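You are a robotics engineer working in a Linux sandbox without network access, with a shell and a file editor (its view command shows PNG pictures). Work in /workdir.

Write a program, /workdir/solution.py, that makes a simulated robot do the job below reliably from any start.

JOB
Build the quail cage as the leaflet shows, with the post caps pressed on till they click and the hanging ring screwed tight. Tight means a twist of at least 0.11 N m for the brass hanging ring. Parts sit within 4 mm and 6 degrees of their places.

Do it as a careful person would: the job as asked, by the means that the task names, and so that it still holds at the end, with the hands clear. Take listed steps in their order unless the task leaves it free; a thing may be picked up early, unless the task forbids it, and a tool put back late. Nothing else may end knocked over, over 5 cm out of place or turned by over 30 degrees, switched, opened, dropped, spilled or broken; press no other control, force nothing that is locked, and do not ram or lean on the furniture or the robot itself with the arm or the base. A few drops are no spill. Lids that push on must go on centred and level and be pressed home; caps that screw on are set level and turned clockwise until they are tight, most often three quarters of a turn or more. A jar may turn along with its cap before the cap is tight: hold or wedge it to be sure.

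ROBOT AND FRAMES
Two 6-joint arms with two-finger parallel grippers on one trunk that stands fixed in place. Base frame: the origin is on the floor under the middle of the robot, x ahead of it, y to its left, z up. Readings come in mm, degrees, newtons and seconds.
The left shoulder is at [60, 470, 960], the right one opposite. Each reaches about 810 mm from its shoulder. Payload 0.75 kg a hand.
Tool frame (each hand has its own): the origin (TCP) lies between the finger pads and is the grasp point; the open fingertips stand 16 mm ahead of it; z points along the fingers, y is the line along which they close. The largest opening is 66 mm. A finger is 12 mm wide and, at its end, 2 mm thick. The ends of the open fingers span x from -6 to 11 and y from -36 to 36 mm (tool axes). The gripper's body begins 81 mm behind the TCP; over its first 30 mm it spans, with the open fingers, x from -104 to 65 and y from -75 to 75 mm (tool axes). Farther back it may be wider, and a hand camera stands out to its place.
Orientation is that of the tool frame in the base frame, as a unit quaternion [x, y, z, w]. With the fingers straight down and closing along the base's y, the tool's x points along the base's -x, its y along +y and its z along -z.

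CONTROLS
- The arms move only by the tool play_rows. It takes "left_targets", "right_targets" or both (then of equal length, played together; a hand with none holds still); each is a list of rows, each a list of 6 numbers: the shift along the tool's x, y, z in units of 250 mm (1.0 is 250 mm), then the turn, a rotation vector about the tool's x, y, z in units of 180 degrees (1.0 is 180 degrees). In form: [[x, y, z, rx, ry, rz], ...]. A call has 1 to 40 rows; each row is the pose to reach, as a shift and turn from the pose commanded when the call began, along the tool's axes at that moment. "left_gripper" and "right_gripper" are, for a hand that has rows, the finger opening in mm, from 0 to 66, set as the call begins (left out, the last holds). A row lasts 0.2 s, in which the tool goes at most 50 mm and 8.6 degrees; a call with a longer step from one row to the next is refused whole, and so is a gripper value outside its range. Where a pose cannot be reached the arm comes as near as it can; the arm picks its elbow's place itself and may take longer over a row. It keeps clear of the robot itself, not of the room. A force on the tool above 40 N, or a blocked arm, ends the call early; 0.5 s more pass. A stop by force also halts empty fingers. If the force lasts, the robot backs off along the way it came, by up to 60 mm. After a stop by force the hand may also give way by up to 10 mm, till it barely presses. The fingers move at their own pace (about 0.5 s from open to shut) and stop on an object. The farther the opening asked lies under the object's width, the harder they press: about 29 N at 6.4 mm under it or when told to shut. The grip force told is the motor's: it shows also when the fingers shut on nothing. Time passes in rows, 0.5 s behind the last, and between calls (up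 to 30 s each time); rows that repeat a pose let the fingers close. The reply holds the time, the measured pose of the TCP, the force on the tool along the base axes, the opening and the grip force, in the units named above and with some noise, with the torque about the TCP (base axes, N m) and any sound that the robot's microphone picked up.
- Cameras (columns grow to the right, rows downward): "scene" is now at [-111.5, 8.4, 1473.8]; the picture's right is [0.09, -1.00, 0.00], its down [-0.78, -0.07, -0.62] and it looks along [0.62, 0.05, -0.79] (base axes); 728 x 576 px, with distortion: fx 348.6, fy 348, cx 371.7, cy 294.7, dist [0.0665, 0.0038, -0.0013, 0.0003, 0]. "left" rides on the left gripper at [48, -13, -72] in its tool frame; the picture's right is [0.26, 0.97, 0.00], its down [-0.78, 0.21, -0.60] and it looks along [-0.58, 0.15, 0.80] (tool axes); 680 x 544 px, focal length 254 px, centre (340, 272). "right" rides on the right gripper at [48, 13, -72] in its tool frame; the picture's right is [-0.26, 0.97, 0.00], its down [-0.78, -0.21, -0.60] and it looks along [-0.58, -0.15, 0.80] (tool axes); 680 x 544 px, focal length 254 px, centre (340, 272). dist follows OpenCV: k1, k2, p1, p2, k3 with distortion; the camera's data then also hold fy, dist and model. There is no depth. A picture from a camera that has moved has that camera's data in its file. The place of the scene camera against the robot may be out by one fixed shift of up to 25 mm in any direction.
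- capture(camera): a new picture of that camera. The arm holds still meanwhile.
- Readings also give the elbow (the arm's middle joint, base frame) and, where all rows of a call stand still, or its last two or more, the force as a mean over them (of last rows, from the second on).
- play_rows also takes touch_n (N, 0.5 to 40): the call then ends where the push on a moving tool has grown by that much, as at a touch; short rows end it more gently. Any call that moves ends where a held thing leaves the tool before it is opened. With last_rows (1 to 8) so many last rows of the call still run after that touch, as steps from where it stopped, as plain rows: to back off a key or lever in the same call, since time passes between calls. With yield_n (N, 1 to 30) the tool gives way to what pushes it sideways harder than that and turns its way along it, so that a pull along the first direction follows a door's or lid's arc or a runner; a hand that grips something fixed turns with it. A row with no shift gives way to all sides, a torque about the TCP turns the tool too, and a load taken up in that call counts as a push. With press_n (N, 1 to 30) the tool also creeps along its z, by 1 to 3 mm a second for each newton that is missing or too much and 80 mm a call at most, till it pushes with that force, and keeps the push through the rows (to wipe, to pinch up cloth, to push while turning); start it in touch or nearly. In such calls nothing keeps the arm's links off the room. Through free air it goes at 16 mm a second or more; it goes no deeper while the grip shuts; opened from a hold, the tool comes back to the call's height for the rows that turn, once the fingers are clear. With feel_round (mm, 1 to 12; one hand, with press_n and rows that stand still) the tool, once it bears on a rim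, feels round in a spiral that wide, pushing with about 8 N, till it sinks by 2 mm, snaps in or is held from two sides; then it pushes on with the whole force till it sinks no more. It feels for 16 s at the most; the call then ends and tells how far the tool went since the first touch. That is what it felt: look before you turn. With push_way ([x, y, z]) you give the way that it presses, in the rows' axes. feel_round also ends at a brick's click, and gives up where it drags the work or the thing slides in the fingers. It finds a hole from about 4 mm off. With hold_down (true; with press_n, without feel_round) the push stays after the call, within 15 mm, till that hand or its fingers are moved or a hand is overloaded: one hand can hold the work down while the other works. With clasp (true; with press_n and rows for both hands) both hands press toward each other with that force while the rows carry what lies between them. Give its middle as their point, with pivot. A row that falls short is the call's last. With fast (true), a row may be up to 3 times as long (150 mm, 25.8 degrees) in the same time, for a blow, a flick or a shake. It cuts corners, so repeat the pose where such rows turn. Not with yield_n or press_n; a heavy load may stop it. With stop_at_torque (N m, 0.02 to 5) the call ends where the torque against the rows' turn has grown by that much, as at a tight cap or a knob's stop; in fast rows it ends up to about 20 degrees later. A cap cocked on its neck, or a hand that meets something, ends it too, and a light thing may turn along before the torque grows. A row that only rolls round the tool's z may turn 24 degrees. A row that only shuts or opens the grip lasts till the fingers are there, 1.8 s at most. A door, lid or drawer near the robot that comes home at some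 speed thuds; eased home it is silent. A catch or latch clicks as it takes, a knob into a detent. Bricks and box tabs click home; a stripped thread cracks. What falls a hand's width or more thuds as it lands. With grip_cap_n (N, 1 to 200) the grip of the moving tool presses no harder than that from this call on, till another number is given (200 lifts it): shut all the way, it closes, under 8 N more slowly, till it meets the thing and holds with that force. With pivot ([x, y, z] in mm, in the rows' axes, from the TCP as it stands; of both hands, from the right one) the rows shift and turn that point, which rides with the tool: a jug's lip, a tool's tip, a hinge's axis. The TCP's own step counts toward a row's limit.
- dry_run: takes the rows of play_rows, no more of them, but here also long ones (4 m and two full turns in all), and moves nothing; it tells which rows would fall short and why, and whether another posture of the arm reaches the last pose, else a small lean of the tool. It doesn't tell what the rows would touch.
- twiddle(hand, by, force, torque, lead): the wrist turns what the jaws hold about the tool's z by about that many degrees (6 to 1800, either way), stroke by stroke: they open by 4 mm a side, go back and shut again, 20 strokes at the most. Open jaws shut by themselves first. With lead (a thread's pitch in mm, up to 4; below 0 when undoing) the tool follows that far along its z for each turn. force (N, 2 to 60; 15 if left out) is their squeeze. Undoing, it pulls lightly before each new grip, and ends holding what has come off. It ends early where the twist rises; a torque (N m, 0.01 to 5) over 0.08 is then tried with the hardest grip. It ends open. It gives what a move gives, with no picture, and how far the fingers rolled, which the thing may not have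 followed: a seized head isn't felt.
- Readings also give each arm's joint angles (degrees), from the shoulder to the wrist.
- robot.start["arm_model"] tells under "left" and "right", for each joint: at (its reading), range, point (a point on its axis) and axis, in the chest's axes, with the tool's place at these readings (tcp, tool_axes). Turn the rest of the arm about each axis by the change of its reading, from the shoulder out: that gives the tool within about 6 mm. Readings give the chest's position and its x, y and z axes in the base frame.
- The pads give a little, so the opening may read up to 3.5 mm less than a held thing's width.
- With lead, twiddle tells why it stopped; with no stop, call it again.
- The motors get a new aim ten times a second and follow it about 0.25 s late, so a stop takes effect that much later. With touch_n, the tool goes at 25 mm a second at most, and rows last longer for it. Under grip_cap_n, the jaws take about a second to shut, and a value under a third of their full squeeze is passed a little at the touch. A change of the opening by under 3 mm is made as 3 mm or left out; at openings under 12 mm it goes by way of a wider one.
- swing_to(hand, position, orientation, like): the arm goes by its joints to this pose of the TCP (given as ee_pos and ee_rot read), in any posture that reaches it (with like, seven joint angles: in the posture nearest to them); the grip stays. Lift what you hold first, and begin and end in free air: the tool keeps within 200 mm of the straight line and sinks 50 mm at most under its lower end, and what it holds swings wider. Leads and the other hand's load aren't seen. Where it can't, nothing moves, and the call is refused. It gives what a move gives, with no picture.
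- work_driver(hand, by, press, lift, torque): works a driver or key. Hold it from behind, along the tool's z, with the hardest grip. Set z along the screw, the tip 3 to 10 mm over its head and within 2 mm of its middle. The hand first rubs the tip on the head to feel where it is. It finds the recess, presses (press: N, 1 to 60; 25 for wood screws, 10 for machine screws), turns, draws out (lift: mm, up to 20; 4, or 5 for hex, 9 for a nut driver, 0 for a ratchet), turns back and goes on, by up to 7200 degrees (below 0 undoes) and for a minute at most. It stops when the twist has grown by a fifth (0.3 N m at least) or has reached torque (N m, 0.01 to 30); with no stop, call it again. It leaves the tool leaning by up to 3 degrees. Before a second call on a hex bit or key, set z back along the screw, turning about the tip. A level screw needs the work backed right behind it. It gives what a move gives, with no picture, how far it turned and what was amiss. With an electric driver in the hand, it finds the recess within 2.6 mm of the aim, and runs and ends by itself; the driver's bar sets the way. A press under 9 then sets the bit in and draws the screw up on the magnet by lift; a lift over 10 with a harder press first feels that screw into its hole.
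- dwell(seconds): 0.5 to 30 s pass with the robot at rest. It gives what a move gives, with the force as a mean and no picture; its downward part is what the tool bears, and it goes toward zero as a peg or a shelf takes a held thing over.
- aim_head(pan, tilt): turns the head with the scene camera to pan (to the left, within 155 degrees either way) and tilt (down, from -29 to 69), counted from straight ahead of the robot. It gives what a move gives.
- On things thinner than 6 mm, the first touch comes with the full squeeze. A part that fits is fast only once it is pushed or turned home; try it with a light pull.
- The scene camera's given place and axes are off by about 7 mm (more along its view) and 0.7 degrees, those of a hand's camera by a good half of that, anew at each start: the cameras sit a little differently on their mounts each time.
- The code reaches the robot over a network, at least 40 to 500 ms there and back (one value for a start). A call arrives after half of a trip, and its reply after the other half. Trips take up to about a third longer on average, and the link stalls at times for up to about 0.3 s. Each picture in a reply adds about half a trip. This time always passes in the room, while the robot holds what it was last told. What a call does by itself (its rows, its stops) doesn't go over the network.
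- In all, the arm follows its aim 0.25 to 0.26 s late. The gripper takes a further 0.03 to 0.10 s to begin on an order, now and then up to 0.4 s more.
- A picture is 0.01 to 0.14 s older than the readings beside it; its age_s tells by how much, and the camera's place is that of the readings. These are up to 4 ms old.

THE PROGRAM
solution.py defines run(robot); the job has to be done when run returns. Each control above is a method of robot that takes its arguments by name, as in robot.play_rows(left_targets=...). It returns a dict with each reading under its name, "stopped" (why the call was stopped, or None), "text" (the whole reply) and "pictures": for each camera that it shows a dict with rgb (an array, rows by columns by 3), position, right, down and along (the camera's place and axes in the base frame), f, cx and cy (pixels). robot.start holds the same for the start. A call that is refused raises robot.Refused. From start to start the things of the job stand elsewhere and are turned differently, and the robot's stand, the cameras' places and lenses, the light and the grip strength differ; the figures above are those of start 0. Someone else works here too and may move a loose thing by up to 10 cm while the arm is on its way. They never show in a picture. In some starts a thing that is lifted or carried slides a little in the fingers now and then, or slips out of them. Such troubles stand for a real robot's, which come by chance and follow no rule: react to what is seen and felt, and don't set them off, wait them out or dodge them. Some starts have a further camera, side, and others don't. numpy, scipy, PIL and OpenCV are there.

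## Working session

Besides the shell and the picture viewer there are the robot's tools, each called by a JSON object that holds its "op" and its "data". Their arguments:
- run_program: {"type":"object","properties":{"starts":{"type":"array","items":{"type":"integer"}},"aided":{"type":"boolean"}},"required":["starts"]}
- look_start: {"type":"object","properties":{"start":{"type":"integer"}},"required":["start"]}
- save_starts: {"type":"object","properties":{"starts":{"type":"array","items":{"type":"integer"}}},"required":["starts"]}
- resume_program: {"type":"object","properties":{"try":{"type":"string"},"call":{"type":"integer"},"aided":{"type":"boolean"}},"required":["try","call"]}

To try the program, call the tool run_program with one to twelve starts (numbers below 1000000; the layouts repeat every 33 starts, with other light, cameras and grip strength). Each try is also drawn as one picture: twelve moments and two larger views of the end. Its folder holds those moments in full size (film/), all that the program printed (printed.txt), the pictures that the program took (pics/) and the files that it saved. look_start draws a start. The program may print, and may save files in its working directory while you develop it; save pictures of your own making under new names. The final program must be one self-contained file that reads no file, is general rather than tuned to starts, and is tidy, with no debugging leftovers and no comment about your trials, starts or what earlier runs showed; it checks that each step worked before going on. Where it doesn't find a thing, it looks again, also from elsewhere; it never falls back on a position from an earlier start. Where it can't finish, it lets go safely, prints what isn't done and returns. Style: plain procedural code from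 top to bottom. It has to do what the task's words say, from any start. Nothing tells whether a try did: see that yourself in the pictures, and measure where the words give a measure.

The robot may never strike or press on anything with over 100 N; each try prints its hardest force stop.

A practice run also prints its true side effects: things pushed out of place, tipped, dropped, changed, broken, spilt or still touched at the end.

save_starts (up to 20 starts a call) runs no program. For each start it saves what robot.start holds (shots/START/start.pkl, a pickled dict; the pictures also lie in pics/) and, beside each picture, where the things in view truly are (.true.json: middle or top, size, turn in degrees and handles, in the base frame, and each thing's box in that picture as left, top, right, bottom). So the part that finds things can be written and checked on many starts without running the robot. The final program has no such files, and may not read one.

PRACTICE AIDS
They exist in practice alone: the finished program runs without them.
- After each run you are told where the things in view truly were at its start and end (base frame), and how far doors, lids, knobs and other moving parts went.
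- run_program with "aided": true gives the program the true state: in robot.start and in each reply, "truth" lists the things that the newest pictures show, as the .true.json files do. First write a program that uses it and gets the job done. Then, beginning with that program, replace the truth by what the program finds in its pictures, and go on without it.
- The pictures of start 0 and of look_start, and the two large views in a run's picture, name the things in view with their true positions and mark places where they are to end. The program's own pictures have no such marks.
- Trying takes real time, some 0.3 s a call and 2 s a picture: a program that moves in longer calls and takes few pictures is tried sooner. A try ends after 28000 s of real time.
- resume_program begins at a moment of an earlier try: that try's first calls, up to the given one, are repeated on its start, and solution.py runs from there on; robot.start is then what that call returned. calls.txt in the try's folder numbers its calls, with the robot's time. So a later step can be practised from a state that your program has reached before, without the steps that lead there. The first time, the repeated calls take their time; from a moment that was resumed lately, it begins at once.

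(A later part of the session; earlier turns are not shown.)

View /workdir/v/b.png

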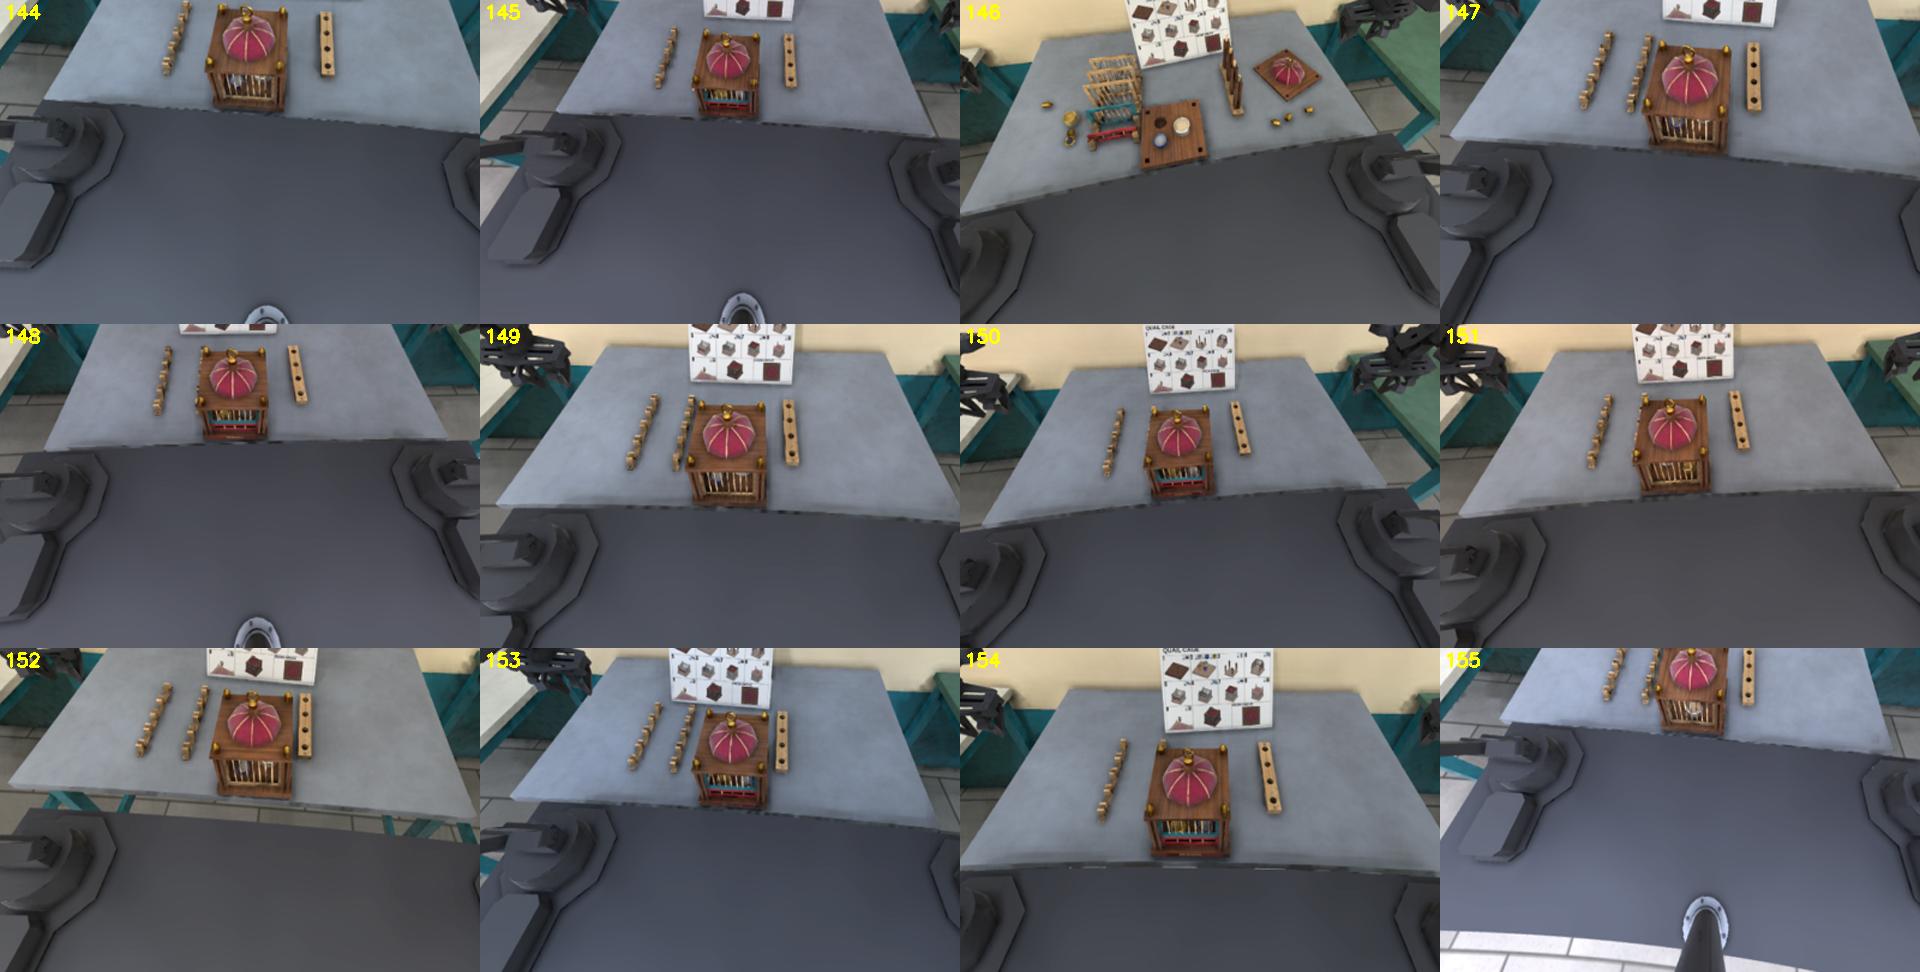

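View /workdir/v/a.png

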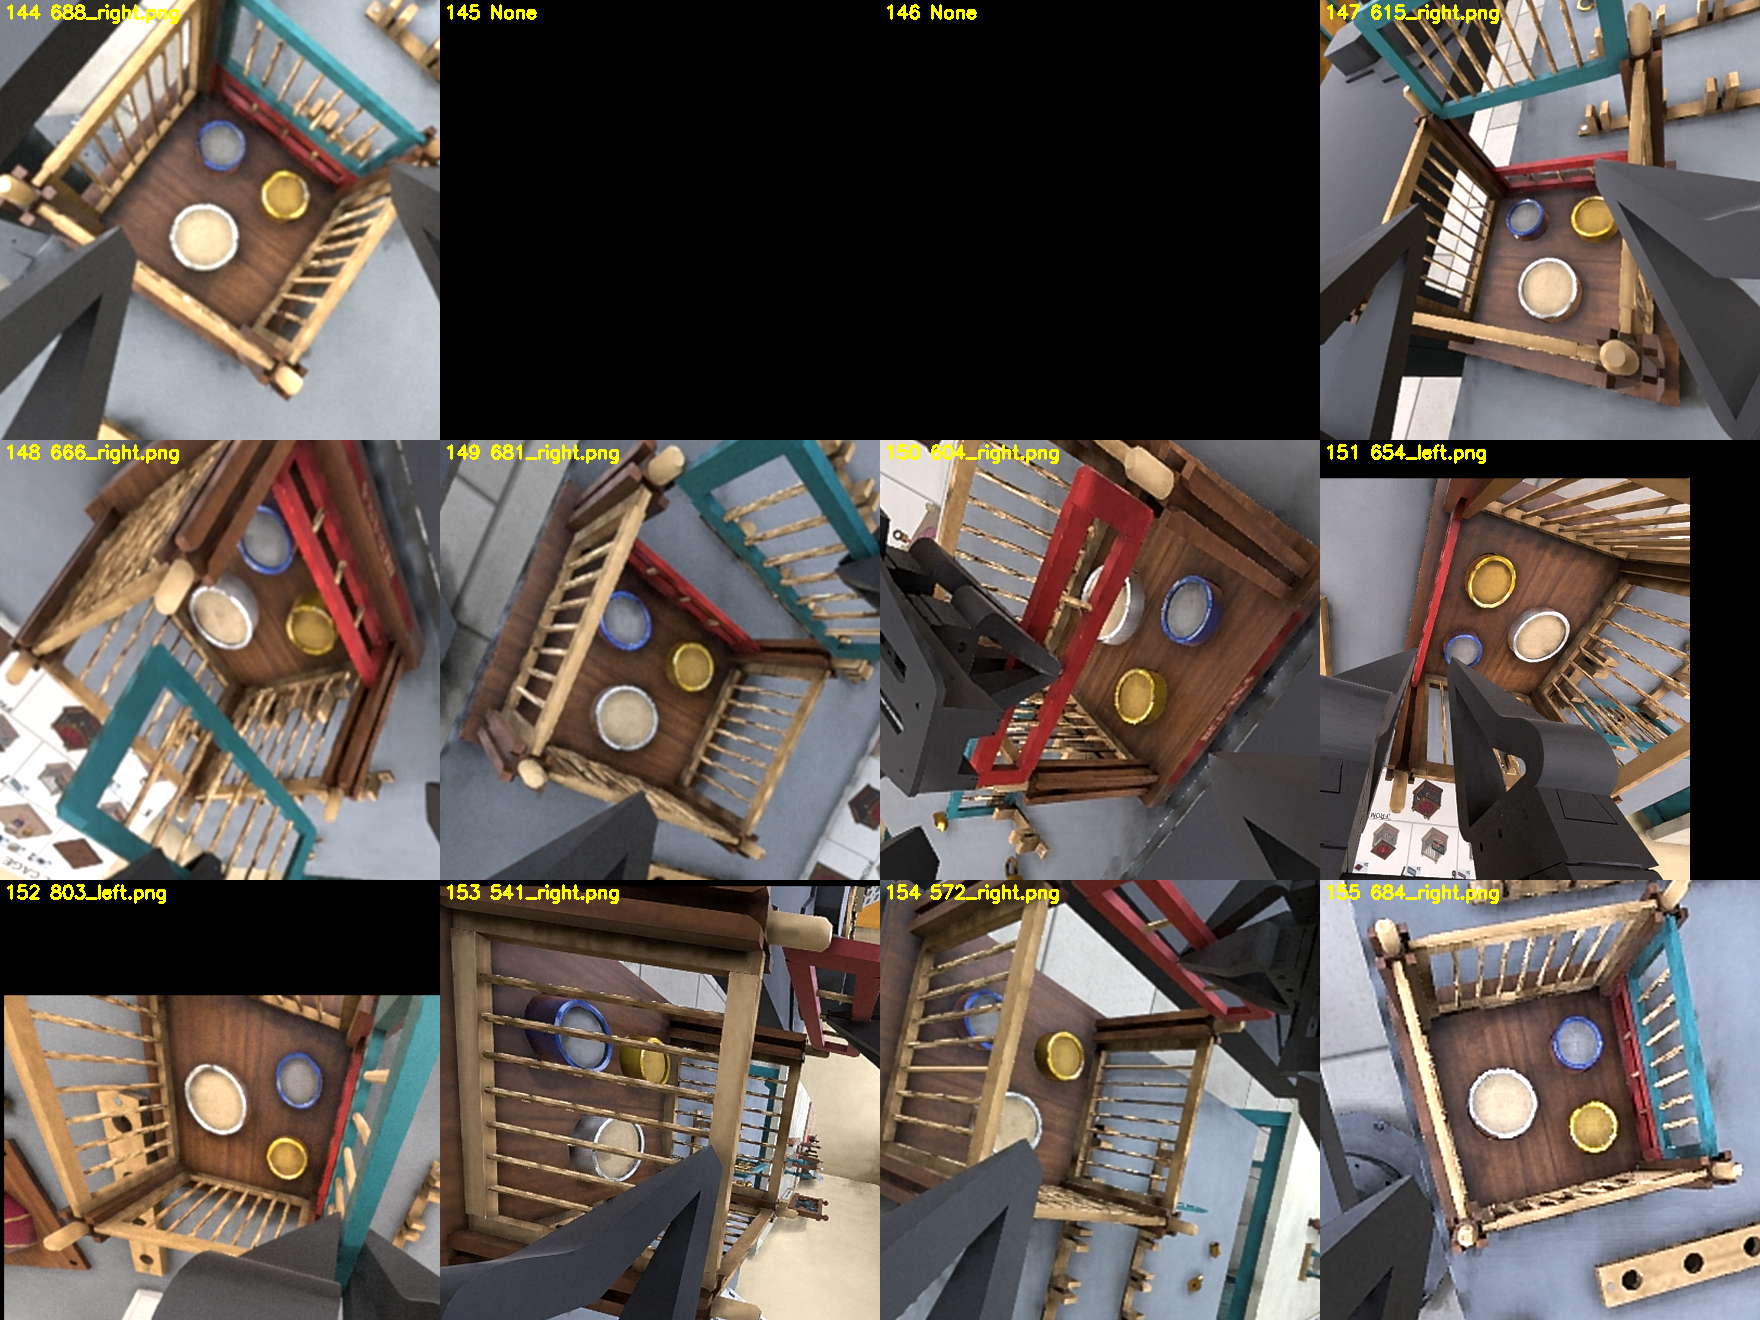

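```bash
cd /workdir && cmp solution.py dev/final_034.py && echo same && wc -l solution.py && python3 -m py_compile solution.py && echo compiles && grep -nE "open\(|pickle|truth|imwrite|\.save\(" solution.py | head
```

```text
same
2809 solution.py
compiles
```

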